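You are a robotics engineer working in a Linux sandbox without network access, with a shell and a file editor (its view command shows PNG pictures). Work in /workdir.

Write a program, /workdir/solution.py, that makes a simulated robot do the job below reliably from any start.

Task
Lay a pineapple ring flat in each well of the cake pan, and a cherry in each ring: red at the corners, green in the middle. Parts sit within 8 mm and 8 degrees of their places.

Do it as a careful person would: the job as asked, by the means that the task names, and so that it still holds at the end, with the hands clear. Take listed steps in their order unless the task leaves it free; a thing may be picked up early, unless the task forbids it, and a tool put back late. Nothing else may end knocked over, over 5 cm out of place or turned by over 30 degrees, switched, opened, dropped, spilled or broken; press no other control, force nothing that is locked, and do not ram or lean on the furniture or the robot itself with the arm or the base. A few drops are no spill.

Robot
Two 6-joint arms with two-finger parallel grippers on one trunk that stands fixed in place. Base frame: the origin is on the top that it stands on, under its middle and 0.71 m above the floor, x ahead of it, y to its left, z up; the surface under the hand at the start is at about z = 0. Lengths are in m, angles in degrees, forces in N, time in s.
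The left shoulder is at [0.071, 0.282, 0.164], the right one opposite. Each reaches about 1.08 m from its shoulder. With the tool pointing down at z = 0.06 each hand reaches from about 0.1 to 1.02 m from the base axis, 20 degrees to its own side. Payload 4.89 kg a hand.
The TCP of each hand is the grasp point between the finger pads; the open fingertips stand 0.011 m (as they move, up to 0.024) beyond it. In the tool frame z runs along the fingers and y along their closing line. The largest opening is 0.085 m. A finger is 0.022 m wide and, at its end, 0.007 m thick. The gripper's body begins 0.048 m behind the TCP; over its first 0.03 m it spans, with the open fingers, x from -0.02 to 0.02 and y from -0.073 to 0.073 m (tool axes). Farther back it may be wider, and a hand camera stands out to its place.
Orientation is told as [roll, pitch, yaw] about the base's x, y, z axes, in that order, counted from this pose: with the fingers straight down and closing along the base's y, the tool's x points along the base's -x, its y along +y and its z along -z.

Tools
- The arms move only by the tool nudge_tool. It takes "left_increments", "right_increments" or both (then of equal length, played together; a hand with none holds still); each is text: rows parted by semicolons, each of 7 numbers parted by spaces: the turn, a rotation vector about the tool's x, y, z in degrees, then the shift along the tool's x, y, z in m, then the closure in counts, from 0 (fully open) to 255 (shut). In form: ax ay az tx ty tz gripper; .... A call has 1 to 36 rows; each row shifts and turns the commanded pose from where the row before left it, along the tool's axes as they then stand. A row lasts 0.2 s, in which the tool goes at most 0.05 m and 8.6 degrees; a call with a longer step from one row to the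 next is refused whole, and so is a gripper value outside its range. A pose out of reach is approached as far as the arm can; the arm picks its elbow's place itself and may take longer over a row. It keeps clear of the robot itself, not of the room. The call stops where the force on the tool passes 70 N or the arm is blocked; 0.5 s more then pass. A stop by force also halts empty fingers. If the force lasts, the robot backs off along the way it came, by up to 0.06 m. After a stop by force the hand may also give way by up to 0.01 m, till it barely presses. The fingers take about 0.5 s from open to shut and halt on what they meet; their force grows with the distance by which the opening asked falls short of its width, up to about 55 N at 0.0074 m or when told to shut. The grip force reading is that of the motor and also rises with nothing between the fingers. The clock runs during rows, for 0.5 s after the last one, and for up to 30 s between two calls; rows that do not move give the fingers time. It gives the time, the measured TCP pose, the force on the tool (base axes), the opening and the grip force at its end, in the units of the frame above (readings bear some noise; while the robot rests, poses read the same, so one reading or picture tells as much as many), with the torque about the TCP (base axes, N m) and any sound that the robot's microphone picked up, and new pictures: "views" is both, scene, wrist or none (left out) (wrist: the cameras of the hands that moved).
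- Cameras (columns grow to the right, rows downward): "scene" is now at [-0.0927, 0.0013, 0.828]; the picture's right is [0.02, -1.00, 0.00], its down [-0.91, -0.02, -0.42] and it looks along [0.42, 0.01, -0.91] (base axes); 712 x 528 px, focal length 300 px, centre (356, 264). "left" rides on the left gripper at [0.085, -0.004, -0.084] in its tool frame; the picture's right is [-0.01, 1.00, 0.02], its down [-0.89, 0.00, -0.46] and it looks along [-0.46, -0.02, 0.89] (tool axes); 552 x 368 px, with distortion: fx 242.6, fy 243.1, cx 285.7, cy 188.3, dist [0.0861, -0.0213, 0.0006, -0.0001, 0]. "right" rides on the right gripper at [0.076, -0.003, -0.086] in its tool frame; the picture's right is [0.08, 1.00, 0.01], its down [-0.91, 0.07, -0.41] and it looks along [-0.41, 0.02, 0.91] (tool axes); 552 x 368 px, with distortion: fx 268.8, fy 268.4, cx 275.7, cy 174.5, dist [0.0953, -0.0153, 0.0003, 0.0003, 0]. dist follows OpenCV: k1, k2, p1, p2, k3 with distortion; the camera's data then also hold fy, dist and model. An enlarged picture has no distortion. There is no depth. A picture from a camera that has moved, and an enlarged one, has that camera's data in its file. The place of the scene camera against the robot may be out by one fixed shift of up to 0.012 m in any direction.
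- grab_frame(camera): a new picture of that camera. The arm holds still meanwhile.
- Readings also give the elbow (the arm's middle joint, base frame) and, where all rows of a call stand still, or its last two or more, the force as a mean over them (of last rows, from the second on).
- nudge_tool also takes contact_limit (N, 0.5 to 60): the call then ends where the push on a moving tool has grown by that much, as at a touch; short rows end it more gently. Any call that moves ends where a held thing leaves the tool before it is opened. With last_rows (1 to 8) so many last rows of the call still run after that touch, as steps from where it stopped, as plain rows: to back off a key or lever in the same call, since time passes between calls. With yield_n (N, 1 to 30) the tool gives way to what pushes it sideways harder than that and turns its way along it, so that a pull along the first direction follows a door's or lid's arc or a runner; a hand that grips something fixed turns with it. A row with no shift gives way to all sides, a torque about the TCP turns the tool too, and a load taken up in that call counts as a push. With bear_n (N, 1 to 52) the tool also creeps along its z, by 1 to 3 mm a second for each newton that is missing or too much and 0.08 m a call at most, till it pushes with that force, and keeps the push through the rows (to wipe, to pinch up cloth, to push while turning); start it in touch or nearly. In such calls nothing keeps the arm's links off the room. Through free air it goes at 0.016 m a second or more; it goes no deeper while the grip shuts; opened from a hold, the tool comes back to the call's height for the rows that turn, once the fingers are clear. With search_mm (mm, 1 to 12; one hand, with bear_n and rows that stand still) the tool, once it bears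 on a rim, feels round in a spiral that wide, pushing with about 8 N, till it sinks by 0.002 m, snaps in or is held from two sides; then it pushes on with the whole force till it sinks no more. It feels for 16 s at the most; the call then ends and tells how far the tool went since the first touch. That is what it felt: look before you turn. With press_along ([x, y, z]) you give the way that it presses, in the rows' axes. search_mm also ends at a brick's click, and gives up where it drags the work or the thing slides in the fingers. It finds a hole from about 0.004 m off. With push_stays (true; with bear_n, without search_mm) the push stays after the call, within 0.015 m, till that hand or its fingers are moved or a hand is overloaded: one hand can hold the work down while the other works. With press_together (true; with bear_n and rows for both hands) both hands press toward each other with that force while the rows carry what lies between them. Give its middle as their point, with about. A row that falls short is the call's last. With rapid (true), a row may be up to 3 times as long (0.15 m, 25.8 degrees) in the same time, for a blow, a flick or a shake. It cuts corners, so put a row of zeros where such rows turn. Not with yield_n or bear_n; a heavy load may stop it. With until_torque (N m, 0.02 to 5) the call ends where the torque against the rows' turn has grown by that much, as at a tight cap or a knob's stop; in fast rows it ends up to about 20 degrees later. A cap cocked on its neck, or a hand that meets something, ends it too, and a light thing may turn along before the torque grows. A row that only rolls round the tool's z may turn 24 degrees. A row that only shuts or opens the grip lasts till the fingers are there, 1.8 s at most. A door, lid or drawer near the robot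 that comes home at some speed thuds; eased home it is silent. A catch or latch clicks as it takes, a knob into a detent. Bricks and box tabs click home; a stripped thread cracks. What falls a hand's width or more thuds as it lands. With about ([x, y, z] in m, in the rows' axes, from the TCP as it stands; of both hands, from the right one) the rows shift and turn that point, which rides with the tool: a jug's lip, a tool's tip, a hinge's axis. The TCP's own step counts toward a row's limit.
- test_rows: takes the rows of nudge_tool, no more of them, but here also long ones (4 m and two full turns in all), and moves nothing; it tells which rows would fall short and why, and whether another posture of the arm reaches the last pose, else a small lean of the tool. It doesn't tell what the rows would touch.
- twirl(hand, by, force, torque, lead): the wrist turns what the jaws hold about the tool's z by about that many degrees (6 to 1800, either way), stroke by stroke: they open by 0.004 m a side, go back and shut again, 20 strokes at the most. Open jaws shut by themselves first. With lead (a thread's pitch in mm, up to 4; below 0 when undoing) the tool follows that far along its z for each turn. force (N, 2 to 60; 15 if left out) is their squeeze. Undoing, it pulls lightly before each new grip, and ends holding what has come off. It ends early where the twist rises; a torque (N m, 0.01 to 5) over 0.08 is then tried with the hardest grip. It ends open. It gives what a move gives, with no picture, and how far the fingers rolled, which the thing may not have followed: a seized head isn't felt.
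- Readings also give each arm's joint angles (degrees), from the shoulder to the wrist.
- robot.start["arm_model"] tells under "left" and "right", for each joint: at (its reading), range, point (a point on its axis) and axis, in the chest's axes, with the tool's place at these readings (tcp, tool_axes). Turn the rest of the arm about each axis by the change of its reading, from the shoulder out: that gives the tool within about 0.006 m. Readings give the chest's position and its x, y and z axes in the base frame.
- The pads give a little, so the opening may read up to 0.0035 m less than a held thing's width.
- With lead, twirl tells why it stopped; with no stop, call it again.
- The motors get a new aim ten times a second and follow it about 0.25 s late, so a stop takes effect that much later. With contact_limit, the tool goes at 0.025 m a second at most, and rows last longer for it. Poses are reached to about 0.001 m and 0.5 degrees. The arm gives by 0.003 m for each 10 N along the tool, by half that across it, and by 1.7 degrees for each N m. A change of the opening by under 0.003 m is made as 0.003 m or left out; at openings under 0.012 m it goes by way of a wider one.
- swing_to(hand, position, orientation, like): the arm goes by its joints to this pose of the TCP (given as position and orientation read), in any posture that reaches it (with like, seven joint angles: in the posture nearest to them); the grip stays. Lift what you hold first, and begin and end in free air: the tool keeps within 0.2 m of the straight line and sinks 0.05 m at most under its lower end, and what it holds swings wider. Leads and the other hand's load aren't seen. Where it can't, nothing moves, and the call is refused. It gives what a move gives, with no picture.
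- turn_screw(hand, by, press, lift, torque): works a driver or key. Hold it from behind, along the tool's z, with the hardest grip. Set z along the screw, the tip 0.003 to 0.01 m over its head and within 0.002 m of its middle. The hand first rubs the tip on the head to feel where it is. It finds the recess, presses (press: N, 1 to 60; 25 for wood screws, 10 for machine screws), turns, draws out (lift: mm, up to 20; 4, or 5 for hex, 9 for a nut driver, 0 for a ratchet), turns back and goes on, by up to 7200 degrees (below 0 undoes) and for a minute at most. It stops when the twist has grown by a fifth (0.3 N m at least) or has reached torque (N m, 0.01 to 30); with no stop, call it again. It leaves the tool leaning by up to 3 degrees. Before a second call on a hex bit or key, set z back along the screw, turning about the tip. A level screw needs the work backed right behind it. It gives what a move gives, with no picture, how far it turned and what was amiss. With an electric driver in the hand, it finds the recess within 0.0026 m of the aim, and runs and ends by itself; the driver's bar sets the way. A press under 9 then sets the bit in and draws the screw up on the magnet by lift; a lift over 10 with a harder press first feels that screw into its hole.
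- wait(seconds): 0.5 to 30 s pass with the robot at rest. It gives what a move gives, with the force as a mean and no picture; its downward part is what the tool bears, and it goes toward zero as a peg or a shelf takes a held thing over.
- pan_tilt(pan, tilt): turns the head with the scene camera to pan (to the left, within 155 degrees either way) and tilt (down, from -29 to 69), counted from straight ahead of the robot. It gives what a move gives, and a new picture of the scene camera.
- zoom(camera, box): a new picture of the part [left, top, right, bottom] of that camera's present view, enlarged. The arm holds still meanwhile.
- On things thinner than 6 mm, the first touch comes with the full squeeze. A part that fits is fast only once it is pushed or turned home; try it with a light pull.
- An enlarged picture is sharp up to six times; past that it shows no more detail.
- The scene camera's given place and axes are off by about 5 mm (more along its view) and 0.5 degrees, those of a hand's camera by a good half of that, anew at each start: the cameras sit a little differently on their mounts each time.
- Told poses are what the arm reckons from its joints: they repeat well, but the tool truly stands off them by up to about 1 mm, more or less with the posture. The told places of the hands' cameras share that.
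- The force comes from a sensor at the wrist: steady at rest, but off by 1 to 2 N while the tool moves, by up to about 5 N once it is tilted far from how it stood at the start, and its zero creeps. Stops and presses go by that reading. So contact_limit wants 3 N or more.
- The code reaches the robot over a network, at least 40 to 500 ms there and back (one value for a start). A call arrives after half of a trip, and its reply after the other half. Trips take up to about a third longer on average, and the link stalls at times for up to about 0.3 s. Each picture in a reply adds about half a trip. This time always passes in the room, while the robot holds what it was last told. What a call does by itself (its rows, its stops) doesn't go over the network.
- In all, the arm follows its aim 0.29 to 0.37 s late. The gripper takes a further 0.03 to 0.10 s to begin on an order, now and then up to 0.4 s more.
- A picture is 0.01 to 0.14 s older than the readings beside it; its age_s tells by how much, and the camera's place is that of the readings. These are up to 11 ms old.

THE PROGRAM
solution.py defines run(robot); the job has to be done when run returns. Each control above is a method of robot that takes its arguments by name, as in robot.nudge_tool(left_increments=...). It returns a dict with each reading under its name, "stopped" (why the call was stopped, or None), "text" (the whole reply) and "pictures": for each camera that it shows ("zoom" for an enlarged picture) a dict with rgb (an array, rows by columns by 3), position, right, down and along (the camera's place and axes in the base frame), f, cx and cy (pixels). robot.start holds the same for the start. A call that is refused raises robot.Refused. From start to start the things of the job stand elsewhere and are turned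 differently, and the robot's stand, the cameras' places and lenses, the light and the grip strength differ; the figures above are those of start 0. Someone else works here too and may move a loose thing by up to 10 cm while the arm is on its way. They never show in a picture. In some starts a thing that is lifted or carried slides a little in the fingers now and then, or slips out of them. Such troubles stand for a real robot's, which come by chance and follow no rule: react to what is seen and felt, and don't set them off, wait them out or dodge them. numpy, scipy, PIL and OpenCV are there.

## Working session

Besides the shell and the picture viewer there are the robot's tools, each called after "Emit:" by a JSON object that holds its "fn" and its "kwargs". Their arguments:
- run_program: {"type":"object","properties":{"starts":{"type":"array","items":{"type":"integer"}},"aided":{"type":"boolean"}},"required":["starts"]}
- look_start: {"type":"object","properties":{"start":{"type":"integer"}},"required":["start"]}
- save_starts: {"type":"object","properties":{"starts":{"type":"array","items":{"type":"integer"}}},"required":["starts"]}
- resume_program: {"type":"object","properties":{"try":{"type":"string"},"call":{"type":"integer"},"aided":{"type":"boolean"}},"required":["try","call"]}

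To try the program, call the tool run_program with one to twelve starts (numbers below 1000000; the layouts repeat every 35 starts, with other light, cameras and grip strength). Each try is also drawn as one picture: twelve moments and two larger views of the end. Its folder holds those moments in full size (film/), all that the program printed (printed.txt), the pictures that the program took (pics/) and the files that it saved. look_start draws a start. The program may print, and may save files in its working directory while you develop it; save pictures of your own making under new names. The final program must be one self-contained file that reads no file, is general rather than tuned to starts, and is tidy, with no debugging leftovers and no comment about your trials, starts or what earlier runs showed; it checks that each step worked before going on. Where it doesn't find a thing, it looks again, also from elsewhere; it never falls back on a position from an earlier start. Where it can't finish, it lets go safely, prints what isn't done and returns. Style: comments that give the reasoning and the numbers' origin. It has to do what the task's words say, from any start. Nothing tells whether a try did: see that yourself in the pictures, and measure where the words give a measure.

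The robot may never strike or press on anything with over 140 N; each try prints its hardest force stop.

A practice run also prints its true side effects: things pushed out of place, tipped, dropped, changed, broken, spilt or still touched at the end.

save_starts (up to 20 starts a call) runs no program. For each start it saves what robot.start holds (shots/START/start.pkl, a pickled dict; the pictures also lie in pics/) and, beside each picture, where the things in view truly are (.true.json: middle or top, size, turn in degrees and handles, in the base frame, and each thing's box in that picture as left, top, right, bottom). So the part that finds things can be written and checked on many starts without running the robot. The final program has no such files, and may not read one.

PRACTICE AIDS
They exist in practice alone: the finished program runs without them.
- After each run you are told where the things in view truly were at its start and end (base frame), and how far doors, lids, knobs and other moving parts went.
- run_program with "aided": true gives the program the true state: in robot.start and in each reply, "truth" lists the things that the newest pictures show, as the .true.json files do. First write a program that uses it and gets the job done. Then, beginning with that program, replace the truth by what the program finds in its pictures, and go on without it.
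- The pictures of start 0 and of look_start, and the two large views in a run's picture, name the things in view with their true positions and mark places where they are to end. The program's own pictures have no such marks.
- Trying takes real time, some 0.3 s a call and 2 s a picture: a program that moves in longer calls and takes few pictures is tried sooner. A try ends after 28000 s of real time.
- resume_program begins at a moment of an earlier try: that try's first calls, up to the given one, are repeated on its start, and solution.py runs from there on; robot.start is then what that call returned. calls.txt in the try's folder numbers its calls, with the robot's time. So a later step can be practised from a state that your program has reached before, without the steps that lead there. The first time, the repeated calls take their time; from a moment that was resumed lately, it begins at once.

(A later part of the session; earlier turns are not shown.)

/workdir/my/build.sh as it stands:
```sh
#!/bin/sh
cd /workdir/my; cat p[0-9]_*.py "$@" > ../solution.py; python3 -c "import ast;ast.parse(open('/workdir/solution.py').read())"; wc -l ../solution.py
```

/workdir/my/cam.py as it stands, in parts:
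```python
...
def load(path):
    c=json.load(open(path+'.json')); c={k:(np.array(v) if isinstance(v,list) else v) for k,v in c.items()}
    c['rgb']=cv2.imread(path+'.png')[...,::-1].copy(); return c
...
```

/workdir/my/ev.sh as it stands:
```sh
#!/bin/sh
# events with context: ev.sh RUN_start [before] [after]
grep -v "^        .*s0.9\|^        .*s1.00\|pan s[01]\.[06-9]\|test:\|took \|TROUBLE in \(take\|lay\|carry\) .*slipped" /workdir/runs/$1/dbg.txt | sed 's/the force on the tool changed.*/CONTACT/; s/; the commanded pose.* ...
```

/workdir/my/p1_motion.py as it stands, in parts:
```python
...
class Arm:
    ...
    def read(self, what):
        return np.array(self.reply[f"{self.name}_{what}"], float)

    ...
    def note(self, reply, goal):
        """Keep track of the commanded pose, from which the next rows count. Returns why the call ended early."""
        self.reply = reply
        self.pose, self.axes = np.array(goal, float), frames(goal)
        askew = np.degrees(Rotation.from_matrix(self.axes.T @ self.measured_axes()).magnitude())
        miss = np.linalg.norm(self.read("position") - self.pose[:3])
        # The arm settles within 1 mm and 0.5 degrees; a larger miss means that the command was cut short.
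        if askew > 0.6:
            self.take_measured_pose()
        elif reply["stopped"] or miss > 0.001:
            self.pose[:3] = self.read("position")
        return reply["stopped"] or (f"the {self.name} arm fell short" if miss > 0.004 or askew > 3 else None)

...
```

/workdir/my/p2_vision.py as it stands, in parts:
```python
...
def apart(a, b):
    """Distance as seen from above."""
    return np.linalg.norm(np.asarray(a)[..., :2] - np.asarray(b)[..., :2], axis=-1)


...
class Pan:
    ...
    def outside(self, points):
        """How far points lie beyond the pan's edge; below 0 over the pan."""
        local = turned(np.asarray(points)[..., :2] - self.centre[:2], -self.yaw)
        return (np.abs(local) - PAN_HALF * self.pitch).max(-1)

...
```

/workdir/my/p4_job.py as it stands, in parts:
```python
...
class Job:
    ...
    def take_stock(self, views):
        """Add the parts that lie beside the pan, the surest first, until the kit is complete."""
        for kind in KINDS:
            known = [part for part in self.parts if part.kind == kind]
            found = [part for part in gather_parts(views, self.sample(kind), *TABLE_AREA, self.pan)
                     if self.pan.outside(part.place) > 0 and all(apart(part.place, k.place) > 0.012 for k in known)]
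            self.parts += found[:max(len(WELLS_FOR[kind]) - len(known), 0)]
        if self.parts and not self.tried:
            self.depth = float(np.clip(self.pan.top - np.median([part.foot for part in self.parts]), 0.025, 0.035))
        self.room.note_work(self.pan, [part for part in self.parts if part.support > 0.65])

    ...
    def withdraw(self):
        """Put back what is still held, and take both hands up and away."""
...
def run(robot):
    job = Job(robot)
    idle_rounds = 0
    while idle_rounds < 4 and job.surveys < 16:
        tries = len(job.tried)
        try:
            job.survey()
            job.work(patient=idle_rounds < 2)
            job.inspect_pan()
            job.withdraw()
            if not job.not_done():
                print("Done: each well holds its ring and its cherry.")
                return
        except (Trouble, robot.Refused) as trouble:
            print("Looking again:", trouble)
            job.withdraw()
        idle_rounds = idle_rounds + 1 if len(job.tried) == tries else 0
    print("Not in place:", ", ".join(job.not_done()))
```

```bash
cd /workdir/my; cat > t14.py <<'E'
import pickle,glob,re,collections
C=collections.Counter()
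for f in sorted(glob.glob('/workdir/runs/01[678]_*/dbg.pkl')):
    D=pickle.load(open(f,'rb'))
    for r in D['log']:
        for l in r['text'].split('\n'):
            if not re.match(r'(clock|left_|right_|chest|head pan|(left|right) joints allow)',l):
                C[re.sub(r'-?\d+\.?\d*','#',l)[:260]]+=1
for k,v in C.most_common(40): print(v,k)
E
python3 t14.py; for s in 4 10; do echo == $s; ./ev.sh 018_start$s 3 1 | grep -v "CONTACT\|touch\|seen pic\|^--\|grip" | tail -50; done
```

```text
4 stopped in row # (left hand): the held thing left the tool; the commanded pose is now the measured one
2 right hand out of reach, approached as far as the arm can: row # (row #: the arm would meet the other arm; short by # m and # degrees)
1 stopped in row # (right hand): the held thing left the tool; the commanded pose is now the measured one
== 4
 515.8   held pic 68 ring [366.2, 357.3, 54.6] r26.4 h12.5 tilt1.4 s0.56 err [-0.8, 0.3, 1.6] ttilt 0 in hand [0.7, -0.1, 15.6] F 2.9
 519.4   STOP DROP injected: the held thing left the tool
 519.4 TROUBLE in check pic 69 a pineapple ring slipped out
 576.9 inspect pic 78 
 576.9 stock depth 28.1 pan [280.3, 28.8, 27.5] yaw87.0 pitch85.2 err [-0.7, -0.2, -0.5] [0.547, 0.664, 0.559] 
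        ring [492.3, -178.8, 47.7] r26.4 h12.5 tilt31.8 s0.57 err [174.3, -120.8, 41.7] ttilt 0 seat None 
 576.9 TROUBLE in plan pic 78 a pineapple ring is out of reach
 646.5 inspect pic 87 
 646.5 stock depth 28.1 pan [280.3, 28.7, 27.5] yaw87.0 pitch85.2 err [-0.7, -0.3, -0.5] [0.544, 0.667, 0.559] 
        ring [492.5, -179.8, 49.7] r26.3 h12.5 tilt26.6 s0.60 err [174.5, -121.8, 43.7] ttilt 0 seat None 
 646.5 TROUBLE in plan pic 87 a pineapple ring is out of reach
 716.2 inspect pic 96 
 737.5 PLAN ring well 3 left take [0.283, 0.364, 0.071, -30.0, 10.0] lay [-30.0, 10.0] aside -3.0 clr 10.0 tests 65
 762.7   held pic 99 ring [282.0, 363.5, 55.0] r26.3 h12.5 tilt1.8 s0.67 err [-1.0, -0.5, 1.0] ttilt 0 in hand [-1.6, -0.3, 15.5] F 2.5
 765.5   STOP DROP injected: the held thing left the tool
 765.5 TROUBLE in check pic 100 a pineapple ring slipped out
 823.0 inspect pic 109 
 868.4   held pic 112 ring [270.5, 229.8, 59.5] r26.4 h12.5 tilt9.8 s0.69 err [-0.5, -2.2, 2.5] ttilt 9 in hand [0.9, 0.1, 16.0] F 1.7
 871.4   STOP DROP injected: the held thing left the tool
 871.4 TROUBLE in check pic 113 a pineapple ring slipped out
 928.4 inspect pic 122 
 948.9 PLAN ring well 5 left take [0.202, 0.368, 0.072, -45.0, 30.0] lay [-45.0, 30.0] aside -6.0 clr 10.0 tests 83
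 970.7   held pic 125 ring [198.3, 370.4, 53.3] r26.4 h12.5 tilt1.7 s0.93 err [-0.7, -0.6, -0.7] ttilt 0 in hand [-4.6, 0.3, 17.2] F 4.1
 974.1   STOP DROP injected: the held thing left the tool
 974.1 TROUBLE in check pic 126 a pineapple ring slipped out
1029.8 inspect pic 135 
1050.2 PLAN ring well 5 left take [0.218, 0.17, 0.1, 60.0, 0.0] lay [60.0, 0.0] aside 0.0 clr 10.0 tests 92
1067.1 TROUBLE in check pic 138 a pineapple ring slipped out
1067.1 PLAN ring well 5 left take [0.218, 0.17, 0.1, 60.0, 0.0] lay [60.0, 0.0] aside 0.0 clr 10.0 tests 94
1166.0 inspect pic 149 
1188.0 PLAN ring well 5 left take [0.215, 0.169, 0.101, 90.0, 0.0] lay [90.0, 0.0] aside 0.0 clr 10.0 tests 102
1285.9 inspect pic 160 
1307.0 PLAN ring well 5 left take [0.215, 0.166, 0.101, 90.0, 0.0] lay [90.0, 0.0] aside 0.0 clr 10.0 tests 110
1405.0 inspect pic 171 
1425.6 PLAN ring well 5 left take [0.215, 0.164, 0.1, 60.0, 0.0] lay [60.0, 0.0] aside 0.0 clr 10.0 tests 118
1523.0 inspect pic 182 
1523.0 stock depth 28.1 pan [274.6, 31.4, 27.5] yaw95.1 pitch85.2 err [-0.4, -0.6, -0.5] [0.544, 0.667, 0.559] 
        ring [478.8, -106.9, 41.2] r26.0 h12.5 tilt24.2 s0.57 err [153.8, -58.9, 35.2] ttilt 0 seat None 
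1523.0 PLAN ring well 5 right take [0.472, -0.107, 0.106, 180.0, 40.0] lay [90.0, 40.0] aside -6.0 clr 10.0 tests 125
1549.8 TROUBLE in find_again pic 183 a pineapple ring is not where it was
1607.5 inspect pic 192 
1607.5 stock depth 28.1 pan [274.5, 31.5, 27.5] yaw95.1 pitch85.2 err [-0.5, -0.5, -0.5] [0.547, 0.667, 0.559] 
        ring [485.7, -256.7, 55.4] r26.2 h12.5 tilt27.7 s0.58 err [160.7, -208.7, 49.4] ttilt 0 seat None 
1607.5 TROUBLE in plan pic 192 a pineapple ring is out of reach
1676.8 inspect pic 201 
1676.8 stock depth 28.1 pan [274.6, 31.4, 27.5] yaw95.1 pitch85.2 err [-0.4, -0.6, -0.5] [0.547, 0.667, 0.556] 
        ring [490.1, -182.0, 54.4] r26.5 h12.5 tilt23.0 s0.61 err [165.1, -134.0, 48.4] ttilt 0 seat None 
1676.8 PLAN ring well 5 right take [0.484, -0.18, 0.119, 165.0, 40.0] lay [90.0, 40.0] aside -6.0 clr 10.0 tests 137
1702.2 TROUBLE in find_again pic 202 a pineapple ring is not where it was
1710.2 cpu 527 wall 2519 pics 203
== 10
 706.3 inspect pic 96 
 706.3 stock depth 30.6 pan [294.1, -44.0, 31.8] yaw107.2 pitch92.6 err [0.1, 0.0, -0.2] [0.727, 0.55, 0.49] 
        ring [640.1, -207.7, 49.2] r27.9 h13.6 tilt14.2 s0.56 err [273.1, -89.7, 41.2] ttilt 0 seat None 
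 706.3 TROUBLE in plan pic 96 a pineapple ring is out of reach
 776.6 inspect pic 105 
 776.6 stock depth 30.6 pan [294.0, -44.1, 31.8] yaw107.2 pitch92.6 err [0.0, -0.1, -0.2] [0.73, 0.55, 0.487] 
        ring [639.5, -208.3, 47.9] r27.8 h13.6 tilt12.7 s0.58 err [272.5, -90.3, 39.9] ttilt 0 seat None 
 776.6 TROUBLE in plan pic 105 a pineapple ring is out of reach
 846.1 inspect pic 114 
 846.1 stock depth 30.6 pan [294.1, -44.0, 31.8] yaw107.2 pitch92.6 err [0.1, -0.0, -0.2] [0.727, 0.55, 0.49] 
        ring [648.4, -198.6, 31.4] r28.5 h13.6 tilt6.1 s0.58 err [281.4, -80.6, 23.4] ttilt 0 seat None 
 846.1 TROUBLE in plan pic 114 a pineapple ring is out of reach
 913.4 inspect pic 123 
 913.4 stock depth 30.6 pan [294.0, -44.1, 31.8] yaw107.2 pitch92.6 err [-0.0, -0.1, -0.2] [0.727, 0.55, 0.49] 
        ring [633.6, -204.7, 58.7] r27.8 h13.6 tilt8.6 s0.57 err [266.6, -86.7, 50.7] ttilt 0 seat None 
 913.4 TROUBLE in plan pic 123 a pineapple ring is out of reach
 982.5 inspect pic 132 
 982.5 stock depth 30.6 pan [294.0, -43.9, 31.8] yaw107.2 pitch92.6 err [0.0, 0.1, -0.2] [0.727, 0.55, 0.493] 
        ring [647.1, -162.5, 28.0] r28.3 h13.6 tilt4.2 s0.64 err [280.1, -44.5, 20.0] ttilt 0 seat None 
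 982.5 TROUBLE in plan pic 132 a pineapple ring is out of reach
1054.7 inspect pic 141 
1054.7 PLAN ring well 5 left take [0.234, 0.336, 0.073, -60.0, 20.0] lay [-60.0, 20.0] aside -6.0 clr 10.0 tests 88
1098.3   held pic 144 ring [234.6, 334.7, 54.9] r28.5 h13.6 tilt1.4 s0.85 err [-0.4, -0.3, -1.1] ttilt 1 in hand [-6.8, -0.5, 15.7] F 2.3
1101.5   STOP DROP injected: the held thing left the tool
1101.5 TROUBLE in check pic 145 a pineapple ring slipped out
1159.1 inspect pic 154 
        ring [624.7, -130.4, 58.1] r27.8 h13.6 tilt7.0 s0.63 err [257.7, -12.4, 50.1] ttilt 0 seat None 
1159.1 PLAN ring well 5 left take [0.231, 0.175, 0.075, 75.0, 0.0] lay [75.0, 0.0] aside 0.0 clr 10.0 tests 96
1186.6 TROUBLE in find_again pic 156 a pineapple ring is not where it was
1243.0 inspect pic 165 
1243.0 PLAN ring well 5 left take [0.231, 0.175, 0.075, 75.0, 0.0] lay [75.0, 0.0] aside 0.0 clr 10.0 tests 103
1278.6   held pic 168 ring [231.6, 173.2, 61.7] r28.0 h13.6 tilt8.7 s0.54 err [-0.4, -0.8, 0.7] ttilt 9 in hand [0.3, -0.4, 13.5] F 1.7
1281.1   STOP DROP injected: the held thing left the tool
1281.1 TROUBLE in check pic 169 a pineapple ring slipped out
1337.1 inspect pic 178 
1337.1 stock depth 30.6 pan [294.0, -44.1, 31.8] yaw107.2 pitch92.6 err [0.0, -0.1, -0.2] [0.73, 0.55, 0.487] 
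        ring [631.3, -167.9, 53.6] r28.2 h13.6 tilt6.9 s0.58 err [264.3, -49.9, 45.6] ttilt 0 seat None 
        ring [585.3, 62.1, 44.6] r28.2 h13.6 tilt10.3 s0.58 err [248.3, 90.1, 36.6] ttilt 0 seat None 
1337.1 TROUBLE in plan pic 178 a pineapple ring is out of reach
1405.2 inspect pic 187 
1405.2 stock depth 30.6 pan [294.1, -44.1, 31.8] yaw107.2 pitch92.6 err [0.1, -0.1, -0.2] [0.727, 0.55, 0.49] 
        ring [624.5, -129.5, 57.7] r27.9 h13.6 tilt14.6 s0.55 err [257.5, -11.5, 49.7] ttilt 0 seat None 
        ring [614.9, -208.1, 30.0] r27.9 h13.6 tilt13.7 s0.62 err [247.9, -90.1, 22.0] ttilt 0 seat None 
1405.2 TROUBLE in plan pic 187 a pineapple ring is out of reach
1474.2 inspect pic 196 
1474.2 stock depth 30.6 pan [294.0, -44.1, 31.8] yaw107.2 pitch92.6 err [0.0, -0.1, -0.2] [0.727, 0.55, 0.49] 
        ring [586.0, 61.8, 41.8] r28.5 h13.6 tilt11.9 s0.57 err [249.0, 89.8, 33.8] ttilt 0 seat None 
        ring [623.4, -131.5, 59.0] r27.9 h13.6 tilt5.9 s0.57 err [256.4, -13.5, 51.0] ttilt 0 seat None 
1474.2 TROUBLE in plan pic 196 a pineapple ring is out of reach
1496.1 cpu 547 wall 2204 pics 197
```

```bash
cd /workdir/my; python3 - <<'E'
import re
p='p1_motion.py'; s=open(p).read()
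s=s.replace('''        # The arm settles within 1 mm and 0.5 degrees; a larger miss means that the command was cut short.
''','''        # The arm settles within 1 mm and 0.5 degrees; a larger miss means that the reckoning has drifted.
''')
s=s.replace('''        return reply["stopped"] or (f"the {self.name} arm fell short" if miss > 0.004 or askew > 3 else None)''',
'''        short = miss > (0.002 if "out of reach" in reply["text"] else 0.015) or askew > 3
        return reply["stopped"] or (f"the {self.name} arm fell short" if short else None)''')
open(p,'w').write(s)
p='p4_job.py'; s=open(p).read()
s=s.replace('''                     if self.pan.outside(part.place) > 0 and all(apart(part.place, k.place) > 0.012 for k in known)]''',
'''                     if self.pan.outside(part.place) > 0 and all(apart(part.place, k.place) > 0.012 for k in known)
                     and part.foot < self.pan.top - self.depth + 0.016]''')
s=s.replace('''            print("Looking again:", trouble)
            job.withdraw()
''','''            print("Looking again:", trouble)
            try:
                job.withdraw()
            except (Trouble, robot.Refused) as trouble:
                print("While taking the hands away:", trouble)
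''')
open(p,'w').write(s)
E
./build.sh zz_debug.py
```

```text
1350 ../solution.py
```

Emit:
{"fn": "run_program", "kwargs": {"starts": [141,144,145,146,148,150,151,152,153,154,155,156], "aided": true}}

```text
start 141: the program ran to its end; ended at 726 s after 314 calls; force stops 0; side effects: none; picture: runs/019_start141/film.png
truly, at the start (base frame, m): grey cake pan middle [0.325, -0.023, 0.01], turned -80.0 degrees; pineapple ring middle [0.172, 0.297, 0.004], turned 99.0 degrees; pineapple ring middle [0.185, 0.209, 0.004], turned 146.0 degrees; pineapple ring middle [0.256, 0.31, 0.004], turned -167.0 degrees; pineapple ring middle [0.269, 0.221, 0.004], turned -120.0 degrees; pineapple ring middle [0.34, 0.322, 0.004], turned -73.0 degrees; pineapple ring middle [0.353, 0.234, 0.004], turned -26.0 degrees; red cherry middle [0.25, -0.291, 0.007], turned 54.0 degrees; green cherry middle [0.329, -0.337, 0.007], turned -134.0 degrees; red cherry middle [0.271, -0.34, 0.007], turned -52.0 degrees; red cherry middle [0.377, -0.265, 0.007], turned -70.0 degrees; green cherry middle [0.384, -0.317, 0.007], turned 79.0 degrees; red cherry middle [0.284, -0.277, 0.007], turned 175.0 degrees; lid middle [0.494, 0.284, 0.084], turned 177.0 degrees; lid middle [0.505, -0.463, 0.1], turned 133.0 degrees; cake leaflet middle [0.587, -0.009, 0.116], turned -82.0 degrees
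truly, at the end (base frame, m): grey cake pan middle [0.272, -0.07, 0.01], turned -80.0 degrees; pineapple ring middle [0.303, 0.034, 0.004], turned 98.0 degrees; pineapple ring middle [0.224, -0.079, 0.004], turned 145.0 degrees; pineapple ring middle [0.208, 0.016, 0.004], turned -167.0 degrees; pineapple ring middle [0.339, -0.159, 0.004], turned -120.0 degrees; pineapple ring middle [0.321, -0.062, 0.004], turned -75.0 degrees; pineapple ring middle [0.243, -0.176, 0.004], turned -27.0 degrees; red cherry middle [0.339, -0.157, 0.008], turned 56.0 degrees; green cherry middle [0.32, -0.062, 0.007], turned -133.0 degrees; red cherry middle [0.242, -0.175, 0.007], turned -51.0 degrees; red cherry middle [0.208, 0.016, 0.007], turned -68.0 degrees; green cherry middle [0.223, -0.079, 0.007], turned 78.0 degrees; red cherry middle [0.301, 0.034, 0.007], turned 174.0 degrees
Looking again: the pan is not where it was
Looking again: a pineapple ring is not where it was
Done: each well holds its ring and its cherry.

start 144: the program ran to its end; ended at 857 s after 325 calls; force stops 0; side effects: none; picture: runs/019_start144/film.png
truly, at the start (base frame, m): grey cake pan middle [0.281, 0.029, 0.012], turned -93.0 degrees; pineapple ring middle [0.199, 0.371, 0.006], turned 86.0 degrees; pineapple ring middle [0.192, 0.285, 0.006], turned 133.0 degrees; pineapple ring middle [0.283, 0.364, 0.006], turned 180.0 degrees; pineapple ring middle [0.276, 0.278, 0.006], turned -133.0 degrees; pineapple ring middle [0.367, 0.358, 0.006], turned -86.0 degrees; pineapple ring middle [0.36, 0.272, 0.006], turned -39.0 degrees; red cherry middle [0.281, -0.329, 0.009], turned -60.0 degrees; green cherry middle [0.221, -0.3, 0.009], turned -66.0 degrees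; red cherry middle [0.358, -0.279, 0.009], turned -53.0 degrees; red cherry middle [0.245, -0.346, 0.009], turned -29.0 degrees; green cherry middle [0.263, -0.295, 0.009], turned 63.0 degrees; red cherry middle [0.343, -0.358, 0.009], turned 5.0 degrees; cake leaflet middle [0.542, -0.083, 0.12], turned -92.0 degrees; small steel tray middle [0.294, -0.317, 0.0], turned -81.0 degrees; large steel tray middle [0.279, 0.321, 0.0], turned -94.0 degrees
truly, at the end (base frame, m): grey cake pan middle [0.281, 0.029, 0.012], turned -93.0 degrees; pineapple ring middle [0.245, 0.116, 0.006], turned 88.0 degrees; pineapple ring middle [0.324, 0.026, 0.006], turned 133.0 degrees; pineapple ring middle [0.328, 0.112, 0.006], turned 180.0 degrees; pineapple ring middle [0.235, -0.054, 0.006], turned -133.0 degrees; pineapple ring middle [0.239, 0.031, 0.006], turned -87.0 degrees; pineapple ring middle [0.321, -0.059, 0.006], turned -39.0 degrees; red cherry middle [0.246, 0.117, 0.01], turned -68.0 degrees; green cherry middle [0.239, 0.031, 0.009], turned -66.0 degrees; red cherry middle [0.328, 0.113, 0.009], turned -49.0 degrees; red cherry middle [0.235, -0.054, 0.009], turned -29.0 degrees; green cherry middle [0.324, 0.026, 0.009], turned 63.0 degrees; red cherry middle [0.32, -0.058, 0.009], turned 5.0 degrees
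Looking again: a red cherry is not where it was
Looking again: a pineapple ring is not where it was
Done: each well holds its ring and its cherry.

start 145: the program ran to its end; ended at 865 s after 361 calls; force stops 0; side effects: none; picture: runs/019_start145/film.png
truly, at the start (base frame, m): grey cake pan middle [0.315, -0.008, 0.007], turned -129.0 degrees; pineapple ring middle [0.202, 0.338, 0.002], turned 93.0 degrees; pineapple ring middle [0.207, 0.246, 0.002], turned 140.0 degrees; pineapple ring middle [0.295, 0.343, 0.002], turned -173.0 degrees; pineapple ring middle [0.301, 0.252, 0.002], turned -126.0 degrees; pineapple ring middle [0.389, 0.348, 0.002], turned -79.0 degrees; pineapple ring middle [0.394, 0.257, 0.002], turned -32.0 degrees; red cherry middle [0.252, -0.337, 0.005], turned -140.0 degrees; green cherry middle [0.196, -0.275, 0.005], turned -179.0 degrees; red cherry middle [0.324, -0.329, 0.005], turned 179.0 degrees; green cherry middle [0.32, -0.257, 0.005], turned 92.0 degrees; red cherry middle [0.246, -0.279, 0.005], turned 127.0 degrees; stoneware crock middle [0.434, -0.281, 0.044], turned 27.0 degrees; cake leaflet middle [0.585, 0.031, 0.115], turned -90.0 degrees; lid middle [0.558, 0.422, 0.08], turned -41.0 degrees; spice jar middle [0.558, 0.422, 0.039], turned -41.0 degrees
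truly, at the end (base frame, m): grey cake pan middle [0.315, -0.008, 0.007], turned -129.0 degrees; pineapple ring middle [0.336, 0.089, 0.002], turned 78.0 degrees; pineapple ring middle [0.406, 0.034, 0.002], turned 140.0 degrees; pineapple ring middle [0.349, -0.036, 0.002], turned -173.0 degrees; pineapple ring middle [0.294, -0.106, 0.002], turned -126.0 degrees; pineapple ring middle [0.282, 0.021, 0.002], turned -79.0 degrees; pineapple ring middle [0.227, -0.048, 0.002], turned -32.0 degrees; red cherry middle [0.295, -0.105, 0.005], turned -141.0 degrees; green cherry middle [0.35, -0.035, 0.006], turned -125.0 degrees; red cherry middle [0.336, 0.088, 0.005], turned 117.0 degrees; red cherry middle [0.228, -0.047, 0.005], turned 178.0 degrees; green cherry middle [0.282, 0.021, 0.005], turned 89.0 degrees; red cherry middle [0.407, 0.035, 0.005], turned -162.0 degrees
Looking again: a pineapple ring is not where it was
Looking again: a pineapple ring is not where it was
Done: each well holds its ring and its cherry.

start 146: the program ran to its end; ended at 1156 s after 424 calls; force stops 0; side effects: none; picture: runs/019_start146/film.png
truly, at the start (base frame, m): grey cake pan middle [0.311, -0.036, 0.011], turned 137.0 degrees; pineapple ring middle [0.246, 0.328, 0.006], turned 96.0 degrees; pineapple ring middle [0.255, 0.237, 0.006], turned 143.0 degrees; pineapple ring middle [0.339, 0.337, 0.006], turned -170.0 degrees; pineapple ring middle [0.348, 0.246, 0.006], turned -123.0 degrees; pineapple ring middle [0.432, 0.346, 0.006], turned -76.0 degrees; pineapple ring middle [0.44, 0.255, 0.006], turned -29.0 degrees; green cherry middle [0.3, -0.341, 0.009], turned -122.0 degrees; red cherry middle [0.289, -0.379, 0.009],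 turned 166.0 degrees; red cherry middle [0.227, -0.37, 0.009], turned 10.0 degrees; red cherry middle [0.265, -0.32, 0.009], turned -72.0 degrees; lid middle [0.556, -0.371, 0.108], turned -44.0 degrees; tea tin middle [0.556, -0.371, 0.056], turned -44.0 degrees; lid middle [0.379, -0.506, 0.088], turned 59.0 degrees; spice jar middle [0.379, -0.506, 0.045], turned 59.0 degrees; cake leaflet middle [0.611, -0.025, 0.125], turned -93.0 degrees
truly, at the end (base frame, m): grey cake pan middle [0.311, -0.036, 0.011], turned 137.0 degrees; pineapple ring middle [0.276, -0.073, 0.006], turned 95.0 degrees; pineapple ring middle [0.35, -0.14, 0.006], turned 142.0 degrees; pineapple ring middle [0.205, -0.005, 0.006], turned -171.0 degrees; pineapple ring middle [0.418, -0.067, 0.006], turned -123.0 degrees; pineapple ring middle [0.271, 0.067, 0.006], turned -76.0 degrees; pineapple ring middle [0.345, 0.001, 0.006], turned -30.0 degrees; red cherry middle [0.419, -0.066, 0.009], turned 20.0 degrees; green cherry middle [0.343, 0.0, 0.01], turned -117.0 degrees; red cherry middle [0.205, -0.003, 0.01], turned 135.0 degrees; red cherry middle [0.351, -0.139, 0.01], turned 5.0 degrees; green cherry middle [0.276, -0.073, 0.009], turned -55.0 degrees; red cherry middle [0.272, 0.068, 0.009], turned -71.0 degrees
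Looking again: the left arm fell short
Looking again: a pineapple ring is not where it was
Looking again: the right arm fell short
Looking again: the right arm fell short
Done: each well holds its ring and its cherry.

start 148: the program ran to its end; ended at 769 s after 309 calls; force stops 0; side effects: none; picture: runs/019_start148/film.png
truly, at the start (base frame, m): grey cake pan middle [0.271, -0.123, 0.008], turned -98.0 degrees; pineapple ring middle [0.216, 0.276, 0.003], turned 68.0 degrees; pineapple ring middle [0.181, 0.192, 0.003], turned 115.0 degrees; pineapple ring middle [0.295, 0.243, 0.003], turned 162.0 degrees; pineapple ring middle [0.26, 0.159, 0.003], turned -151.0 degrees; pineapple ring middle [0.374, 0.21, 0.003], turned -104.0 degrees; pineapple ring middle [0.339, 0.127, 0.003], turned -57.0 degrees; red cherry middle [0.286, -0.39, 0.006], turned -110.0 degrees; green cherry middle [0.318, -0.453, 0.006], turned -170.0 degrees; red cherry middle [0.282, -0.444, 0.006], turned 19.0 degrees; red cherry middle [0.332, -0.394, 0.006], turned -33.0 degrees; green cherry middle [0.366, -0.471, 0.006], turned -58.0 degrees; red cherry middle [0.39, -0.416, 0.006], turned -31.0 degrees; lid middle [0.517, -0.493, 0.082], turned -81.0 degrees; cake leaflet middle [0.523, -0.053, 0.112], turned -95.0 degrees; spice jar middle [0.517, -0.493, 0.04], turned -81.0 degrees
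truly, at the end (base frame, m): grey cake pan middle [0.271, -0.123, 0.008], turned -98.0 degrees; pineapple ring middle [0.239, -0.029, 0.003], turned 68.0 degrees; pineapple ring middle [0.316, -0.128, 0.003], turned 116.0 degrees; pineapple ring middle [0.323, -0.039, 0.003], turned 162.0 degrees; pineapple ring middle [0.216, -0.206, 0.003], turned -152.0 degrees; pineapple ring middle [0.226, -0.116, 0.003], turned -104.0 degrees; pineapple ring middle [0.303, -0.219, 0.003], turned -58.0 degrees; red cherry middle [0.323, -0.038, 0.007], turned 12.0 degrees; green cherry middle [0.227, -0.115, 0.007], turned 167.0 degrees; red cherry middle [0.302, -0.218, 0.006], turned 168.0 degrees; red cherry middle [0.24, -0.03, 0.006], turned -30.0 degrees; green cherry middle [0.317, -0.128, 0.006], turned -46.0 degrees; red cherry middle [0.214, -0.206, 0.006], turned -31.0 degrees
truly, parts that move: microwave start button slides from 0 (shut) to 2 (open) mm: -0 at the start, -0 to -0 on the way, -0 at the end; microwave stop button slides from 0 (shut) to 2 (open) mm: -0 at the start, -0 to -0 on the way, -0 at the end
Looking again: a pineapple ring is not where it was
Done: each well holds its ring and its cherry.

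start 150: the program ran to its end; ended at 656 s after 293 calls; force stops 0; side effects: none; picture: runs/019_start150/film.png
truly, at the start (base frame, m): grey cake pan middle [0.348, -0.052, 0.014], turned -73.0 degrees; pineapple ring middle [0.235, 0.335, 0.008], turned 95.0 degrees; pineapple ring middle [0.244, 0.231, 0.008], turned 142.0 degrees; pineapple ring middle [0.336, 0.345, 0.008], turned -171.0 degrees; pineapple ring middle [0.345, 0.24, 0.008], turned -124.0 degrees; pineapple ring middle [0.437, 0.353, 0.008], turned -77.0 degrees; pineapple ring middle [0.446, 0.249, 0.008], turned -30.0 degrees; red cherry middle [0.361, -0.296, 0.012], turned 68.0 degrees; green cherry middle [0.456, -0.377, 0.012], turned -2.0 degrees; red cherry middle [0.376, -0.359, 0.012], turned -11.0 degrees; red cherry middle [0.514, -0.289, 0.012], turned 7.0 degrees; green cherry middle [0.488, -0.36, 0.012], turned 21.0 degrees; red cherry middle [0.432, -0.295, 0.012], turned 1.0 degrees; lid middle [0.612, -0.45, 0.095], turned -139.0 degrees; cake leaflet middle [0.663, -0.025, 0.126], turned -82.0 degrees; spice jar middle [0.612, -0.45, 0.049], turned -139.0 degrees
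truly, at the end (base frame, m): grey cake pan middle [0.396, -0.077, 0.014], turned -72.0 degrees; pineapple ring middle [0.413, 0.025, 0.008], turned 78.0 degrees; pineapple ring middle [0.353, -0.09, 0.008], turned 143.0 degrees; pineapple ring middle [0.324, -0.002, 0.008], turned -172.0 degrees; pineapple ring middle [0.47, -0.152, 0.008], turned -125.0 degrees; pineapple ring middle [0.441, -0.064, 0.008], turned -76.0 degrees; pineapple ring middle [0.381, -0.181, 0.008], turned -45.0 degrees; red cherry middle [0.413, 0.026, 0.012], turned 66.0 degrees; green cherry middle [0.353, -0.091, 0.012], turned 2.0 degrees; red cherry middle [0.381, -0.18, 0.012], turned -8.0 degrees; red cherry middle [0.47, -0.152, 0.012], turned 5.0 degrees; green cherry middle [0.441, -0.063, 0.012], turned 17.0 degrees; red cherry middle [0.323, -0.003, 0.012], turned -4.0 degrees
truly, parts that move: microwave start button slides from 0 (shut) to 2 (open) mm: -0 at the start, -0 to -0 on the way, -0 at the end; microwave stop button slides from 0 (shut) to 2 (open) mm: -0 at the start, -0 to -0 on the way, -0 at the end
Looking again: the pan is not where it was
Done: each well holds its ring and its cherry.

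start 151: the program ran to its end; ended at 798 s after 311 calls; force stops 0; side effects: none; picture: runs/019_start151/film.png
truly, at the start (base frame, m): grey cake pan middle [0.301, -0.11, 0.008], turned 8.0 degrees; pineapple ring middle [0.087, 0.265, 0.003], turned 96.0 degrees; pineapple ring middle [0.097, 0.163, 0.003], turned 143.0 degrees; pineapple ring middle [0.187, 0.274, 0.003], turned -170.0 degrees; pineapple ring middle [0.197, 0.173, 0.003], turned -123.0 degrees; pineapple ring middle [0.288, 0.284, 0.003], turned -76.0 degrees; pineapple ring middle [0.297, 0.183, 0.003], turned -29.0 degrees; red cherry middle [0.342, -0.406, 0.006], turned -73.0 degrees; green cherry middle [0.286, -0.337, 0.006], turned 159.0 degrees; red cherry middle [0.264, -0.418, 0.006], turned 142.0 degrees; red cherry middle [0.42, -0.421, 0.006], turned -22.0 degrees; green cherry middle [0.377, -0.364, 0.006], turned 82.0 degrees; red cherry middle [0.336, -0.333, 0.006], turned 94.0 degrees; cake leaflet middle [0.588, -0.02, 0.137], turned -80.0 degrees; small steel tray middle [0.338, -0.388, -0.004], turned -88.0 degrees
truly, at the end (base frame, m): grey cake pan middle [0.301, -0.11, 0.008], turned 8.0 degrees; pineapple ring middle [0.2, -0.076, 0.003], turned 95.0 degrees; pineapple ring middle [0.211, -0.17, 0.003], turned 142.0 degrees; pineapple ring middle [0.294, -0.062, 0.003], turned -170.0 degrees; pineapple ring middle [0.309, -0.157, 0.003], turned -123.0 degrees; pineapple ring middle [0.391, -0.047, 0.003], turned -77.0 degrees; pineapple ring middle [0.404, -0.144, 0.003], turned -30.0 degrees; red cherry middle [0.212, -0.168, 0.006], turned -75.0 degrees; green cherry middle [0.296, -0.062, 0.006], turned 160.0 degrees;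 red cherry middle [0.199, -0.076, 0.006], turned 129.0 degrees; red cherry middle [0.403, -0.143, 0.006], turned -24.0 degrees; green cherry middle [0.308, -0.158, 0.006], turned 80.0 degrees; red cherry middle [0.392, -0.047, 0.006], turned 162.0 degrees
Looking again: a pineapple ring is not where it was
Done: each well holds its ring and its cherry.

start 152: the program ran to its end; ended at 707 s after 278 calls; force stops 0; side effects: none; picture: runs/019_start152/film.png
truly, at the start (base frame, m): grey cake pan middle [0.31, 0.084, 0.01], turned -92.0 degrees; pineapple ring middle [0.245, 0.372, 0.003], turned 140.0 degrees; pineapple ring middle [0.339, 0.478, 0.003], turned -173.0 degrees; pineapple ring middle [0.345, 0.378, 0.003], turned -126.0 degrees; pineapple ring middle [0.44, 0.483, 0.003], turned -79.0 degrees; pineapple ring middle [0.446, 0.384, 0.003], turned -32.0 degrees; red cherry middle [0.281, -0.287, 0.007], turned -7.0 degrees; green cherry middle [0.414, -0.328, 0.007], turned 166.0 degrees; red cherry middle [0.323, -0.32, 0.007], turned 111.0 degrees; red cherry middle [0.355, -0.309, 0.007], turned -101.0 degrees; green cherry middle [0.419, -0.224, 0.007], turned -84.0 degrees; red cherry middle [0.362, -0.243, 0.007], turned 14.0 degrees; cake leaflet middle [0.569, 0.064, 0.124], turned -88.0 degrees; large steel tray middle [0.343, 0.428, -0.004], turned -87.0 degrees; small steel tray middle [0.356, -0.287, -0.004], turned -80.0 degrees
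truly, at the end (base frame, m): grey cake pan middle [0.31, 0.084, 0.01], turned -92.0 degrees; pineapple ring middle [0.361, 0.083, 0.004], turned 92.0 degrees; pineapple ring middle [0.255, -0.018, 0.004], turned 140.0 degrees; pineapple ring middle [0.262, 0.19, 0.004], turned -173.0 degrees; pineapple ring middle [0.36, -0.021, 0.004], turned -126.0 degrees; pineapple ring middle [0.366, 0.185, 0.004], turned -79.0 degrees; pineapple ring middle [0.26, 0.086, 0.004], turned -30.0 degrees; red cherry middle [0.366, 0.186, 0.007], turned -8.0 degrees; green cherry middle [0.363, 0.082, 0.007], turned 164.0 degrees; red cherry middle [0.36, -0.021, 0.007], turned 108.0 degrees; red cherry middle [0.256, -0.018, 0.007], turned -98.0 degrees; green cherry middle [0.261, 0.086, 0.007], turned -100.0 degrees; red cherry middle [0.262, 0.191, 0.007], turned 14.0 degrees
Done: each well holds its ring and its cherry.

start 153: the program ran to its end; ended at 707 s after 313 calls; force stops 0; side effects: none; picture: runs/019_start153/film.png
truly, at the start (base frame, m): grey cake pan middle [0.313, -0.146, 0.011], turned -101.0 degrees; pineapple ring middle [0.303, 0.282, 0.006], turned 83.0 degrees; pineapple ring middle [0.293, 0.197, 0.006], turned 130.0 degrees; pineapple ring middle [0.389, 0.272, 0.006], turned 177.0 degrees; pineapple ring middle [0.379, 0.187, 0.006], turned -136.0 degrees; pineapple ring middle [0.475, 0.262, 0.006], turned -89.0 degrees; pineapple ring middle [0.465, 0.177, 0.006], turned -42.0 degrees; green cherry middle [0.305, -0.392, 0.009], turned -53.0 degrees; red cherry middle [0.279, -0.418, 0.009], turned 157.0 degrees; red cherry middle [0.329, -0.414, 0.009], turned 114.0 degrees; green cherry middle [0.244,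 -0.373, 0.009], turned 42.0 degrees; red cherry middle [0.232, -0.412, 0.009], turned 54.0 degrees; cake leaflet middle [0.593, -0.151, 0.123], turned -93.0 degrees; lid middle [0.666, 0.169, 0.085], turned -19.0 degrees; spice jar middle [0.666, 0.169, 0.043], turned -19.0 degrees; large steel tray middle [0.384, 0.229, -0.001], turned -97.0 degrees
truly, at the end (base frame, m): grey cake pan middle [0.314, -0.146, 0.011], turned -101.0 degrees; pineapple ring middle [0.357, -0.154, 0.006], turned 83.0 degrees; pineapple ring middle [0.342, -0.24, 0.006], turned 131.0 degrees; pineapple ring middle [0.285, -0.051, 0.006], turned 179.0 degrees; pineapple ring middle [0.252, -0.225, 0.006], turned -134.0 degrees; pineapple ring middle [0.372, -0.069, 0.006], turned -90.0 degrees; pineapple ring middle [0.273, -0.135, 0.006], turned -40.0 degrees; red cherry middle [0.284, -0.052, 0.009], turned -3.0 degrees; green cherry middle [0.359, -0.154, 0.009], turned -52.0 degrees; red cherry middle [0.343, -0.241, 0.009], turned 160.0 degrees; red cherry middle [0.372, -0.069, 0.009], turned 114.0 degrees; green cherry middle [0.273, -0.135, 0.009], turned 53.0 degrees; red cherry middle [0.253, -0.226, 0.009], turned 51.0 degrees
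truly, parts that move: microwave start button slides from 0 (shut) to 2 (open) mm: -0 at the start, -0 to -0 on the way, -0 at the end; microwave stop button slides from 0 (shut) to 2 (open) mm: -0 at the start, -0 to -0 on the way, -0 at the end
Looking again: a pineapple ring is not where it was
Done: each well holds its ring and its cherry.

start 154: the program ran to its end; ended at 754 s after 296 calls; force stops 0; side effects: none; picture: runs/019_start154/film.png
truly, at the start (base frame, m): grey cake pan middle [0.29, -0.014, 0.012], turned 151.0 degrees; pineapple ring middle [0.185, 0.292, 0.007], turned 94.0 degrees; pineapple ring middle [0.192, 0.207, 0.007], turned 141.0 degrees; pineapple ring middle [0.274, 0.298, 0.007], turned -172.0 degrees; pineapple ring middle [0.281, 0.214, 0.007], turned -125.0 degrees; pineapple ring middle [0.364, 0.304, 0.007], turned -78.0 degrees; pineapple ring middle [0.37, 0.221, 0.007], turned -31.0 degrees; red cherry middle [0.342, -0.313, 0.009], turned -114.0 degrees; green cherry middle [0.282, -0.27, 0.009], turned -110.0 degrees; red cherry middle [0.294, -0.313, 0.009], turned 92.0 degrees; red cherry middle [0.397, -0.317, 0.009], turned 123.0 degrees; green cherry middle [0.384, -0.347, 0.009], turned 137.0 degrees; red cherry middle [0.355, -0.259, 0.009], turned 73.0 degrees; lid middle [0.555, -0.391, 0.085], turned 26.0 degrees; cake leaflet middle [0.584, -0.045, 0.127], turned -89.0 degrees; spice jar middle [0.555, -0.391, 0.043], turned 26.0 degrees
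truly, at the end (base frame, m): grey cake pan middle [0.29, -0.014, 0.012], turned 151.0 degrees; pineapple ring middle [0.388, -0.017, 0.006], turned 95.0 degrees; pineapple ring middle [0.345, -0.091, 0.006], turned 144.0 degrees; pineapple ring middle [0.31, 0.025, 0.006], turned -172.0 degrees; pineapple ring middle [0.27, -0.055, 0.006], turned -126.0 degrees; pineapple ring middle [0.235, 0.065, 0.006], turned -77.0 degrees; pineapple ring middle [0.195, -0.01, 0.006], turned -31.0 degrees; red cherry middle [0.387, -0.018, 0.009], turned -114.0 degrees; green cherry middle [0.31, 0.026, 0.009], turned -107.0 degrees; red cherry middle [0.346, -0.091, 0.009], turned 93.0 degrees; red cherry middle [0.194, -0.01, 0.009], turned 108.0 degrees; green cherry middle [0.271, -0.054, 0.01], turned 125.0 degrees; red cherry middle [0.235, 0.066, 0.009], turned 72.0 degrees
Looking again: a red cherry is not where it was
Done: each well holds its ring and its cherry.

start 155: the program ran to its end; ended at 737 s after 299 calls; force stops 0; side effects: none; picture: runs/019_start155/film.png
truly, at the start (base frame, m): grey cake pan middle [0.239, -0.097, 0.01], turned -148.0 degrees; pineapple ring middle [0.257, 0.238, 0.005], turned 97.0 degrees; pineapple ring middle [0.267, 0.151, 0.005], turned 144.0 degrees; pineapple ring middle [0.342, 0.248, 0.005], turned -169.0 degrees; pineapple ring middle [0.352, 0.16, 0.005], turned -122.0 degrees; pineapple ring middle [0.427, 0.257, 0.005], turned -75.0 degrees; pineapple ring middle [0.437, 0.17, 0.005], turned -28.0 degrees; red cherry middle [0.25, -0.334, 0.008], turned -164.0 degrees; green cherry middle [0.37, -0.373, 0.008], turned 126.0 degrees; red cherry middle [0.363, -0.321, 0.008],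 turned -159.0 degrees; cake leaflet middle [0.587, -0.112, 0.122], turned -95.0 degrees; small steel tray middle [0.315, -0.354, -0.001], turned -95.0 degrees; large steel tray middle [0.347, 0.204, -0.001], turned -83.0 degrees; lid middle [0.345, 0.405, 0.092], turned -24.0 degrees; tea tin middle [0.345, 0.405, 0.046], turned -24.0 degrees
truly, at the end (base frame, m): grey cake pan middle [0.239, -0.098, 0.01], turned -147.0 degrees; pineapple ring middle [0.341, -0.087, 0.005], turned 96.0 degrees; pineapple ring middle [0.136, -0.11, 0.005], turned 143.0 degrees; pineapple ring middle [0.262, -0.137, 0.005], turned -170.0 degrees; pineapple ring middle [0.187, -0.186, 0.005], turned -122.0 degrees; pineapple ring middle [0.294, -0.009, 0.005], turned -75.0 degrees; pineapple ring middle [0.214, -0.06, 0.005], turned -29.0 degrees; red cherry middle [0.295, -0.007, 0.008], turned -164.0 degrees; green cherry middle [0.215, -0.059, 0.008], turned 22.0 degrees; red cherry middle [0.342, -0.086, 0.008], turned 56.0 degrees; red cherry middle [0.136, -0.11, 0.008], turned -136.0 degrees; green cherry middle [0.262, -0.137, 0.008], turned 128.0 degrees; red cherry middle [0.188, -0.186, 0.008], turned 165.0 degrees
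Looking again: a red cherry is not where it was
Done: each well holds its ring and its cherry.

start 156: the program ran to its end; ended at 657 s after 259 calls; force stops 0; side effects: none; picture: runs/019_start156/film.png
truly, at the start (base frame, m): grey cake pan middle [0.382, 0.02, 0.017], turned -85.0 degrees; pineapple ring middle [0.213, 0.445, 0.011], turned 84.0 degrees; pineapple ring middle [0.203, 0.345, 0.011], turned 131.0 degrees; pineapple ring middle [0.31, 0.435, 0.011], turned 178.0 degrees; pineapple ring middle [0.3, 0.335, 0.011], turned -135.0 degrees; pineapple ring middle [0.407, 0.425, 0.011], turned -88.0 degrees; pineapple ring middle [0.396, 0.325, 0.011], turned -41.0 degrees; red cherry middle [0.341, -0.31, 0.014], turned 120.0 degrees; green cherry middle [0.281, -0.275, 0.014], turned 74.0 degrees; red cherry middle [0.301, -0.34, 0.014], turned 32.0 degrees; red cherry middle [0.406, -0.314, 0.014], turned -175.0 degrees; green cherry middle [0.397, -0.263, 0.014], turned 169.0 degrees; red cherry middle [0.329, -0.268, 0.014], turned 159.0 degrees; cake leaflet middle [0.64, -0.012, 0.143], turned -83.0 degrees; large steel tray middle [0.305, 0.385, 0.004], turned -96.0 degrees; small steel tray middle [0.355, -0.289, 0.004], turned -83.0 degrees
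truly, at the end (base frame, m): grey cake pan middle [0.383, 0.018, 0.017], turned -85.0 degrees; pineapple ring middle [0.32, 0.118, 0.011], turned 84.0 degrees; pineapple ring middle [0.437, 0.021, 0.011], turned 56.0 degrees; pineapple ring middle [0.427, 0.127, 0.011], turned 165.0 degrees; pineapple ring middle [0.339, -0.093, 0.011], turned -135.0 degrees; pineapple ring middle [0.331, 0.012, 0.011], turned -88.0 degrees; pineapple ring middle [0.445, -0.083, 0.011], turned -42.0 degrees; red cherry middle [0.321, 0.119, 0.015], turned 122.0 degrees; green cherry middle [0.33, 0.012, 0.015], turned 74.0 degrees; red cherry middle [0.338, -0.093, 0.015], turned 28.0 degrees; red cherry middle [0.445, -0.082, 0.015], turned -177.0 degrees; green cherry middle [0.435, 0.022, 0.015], turned 167.0 degrees; red cherry middle [0.425, 0.127, 0.016], turned 174.0 degrees
Done: each well holds its ring and its cherry.
```

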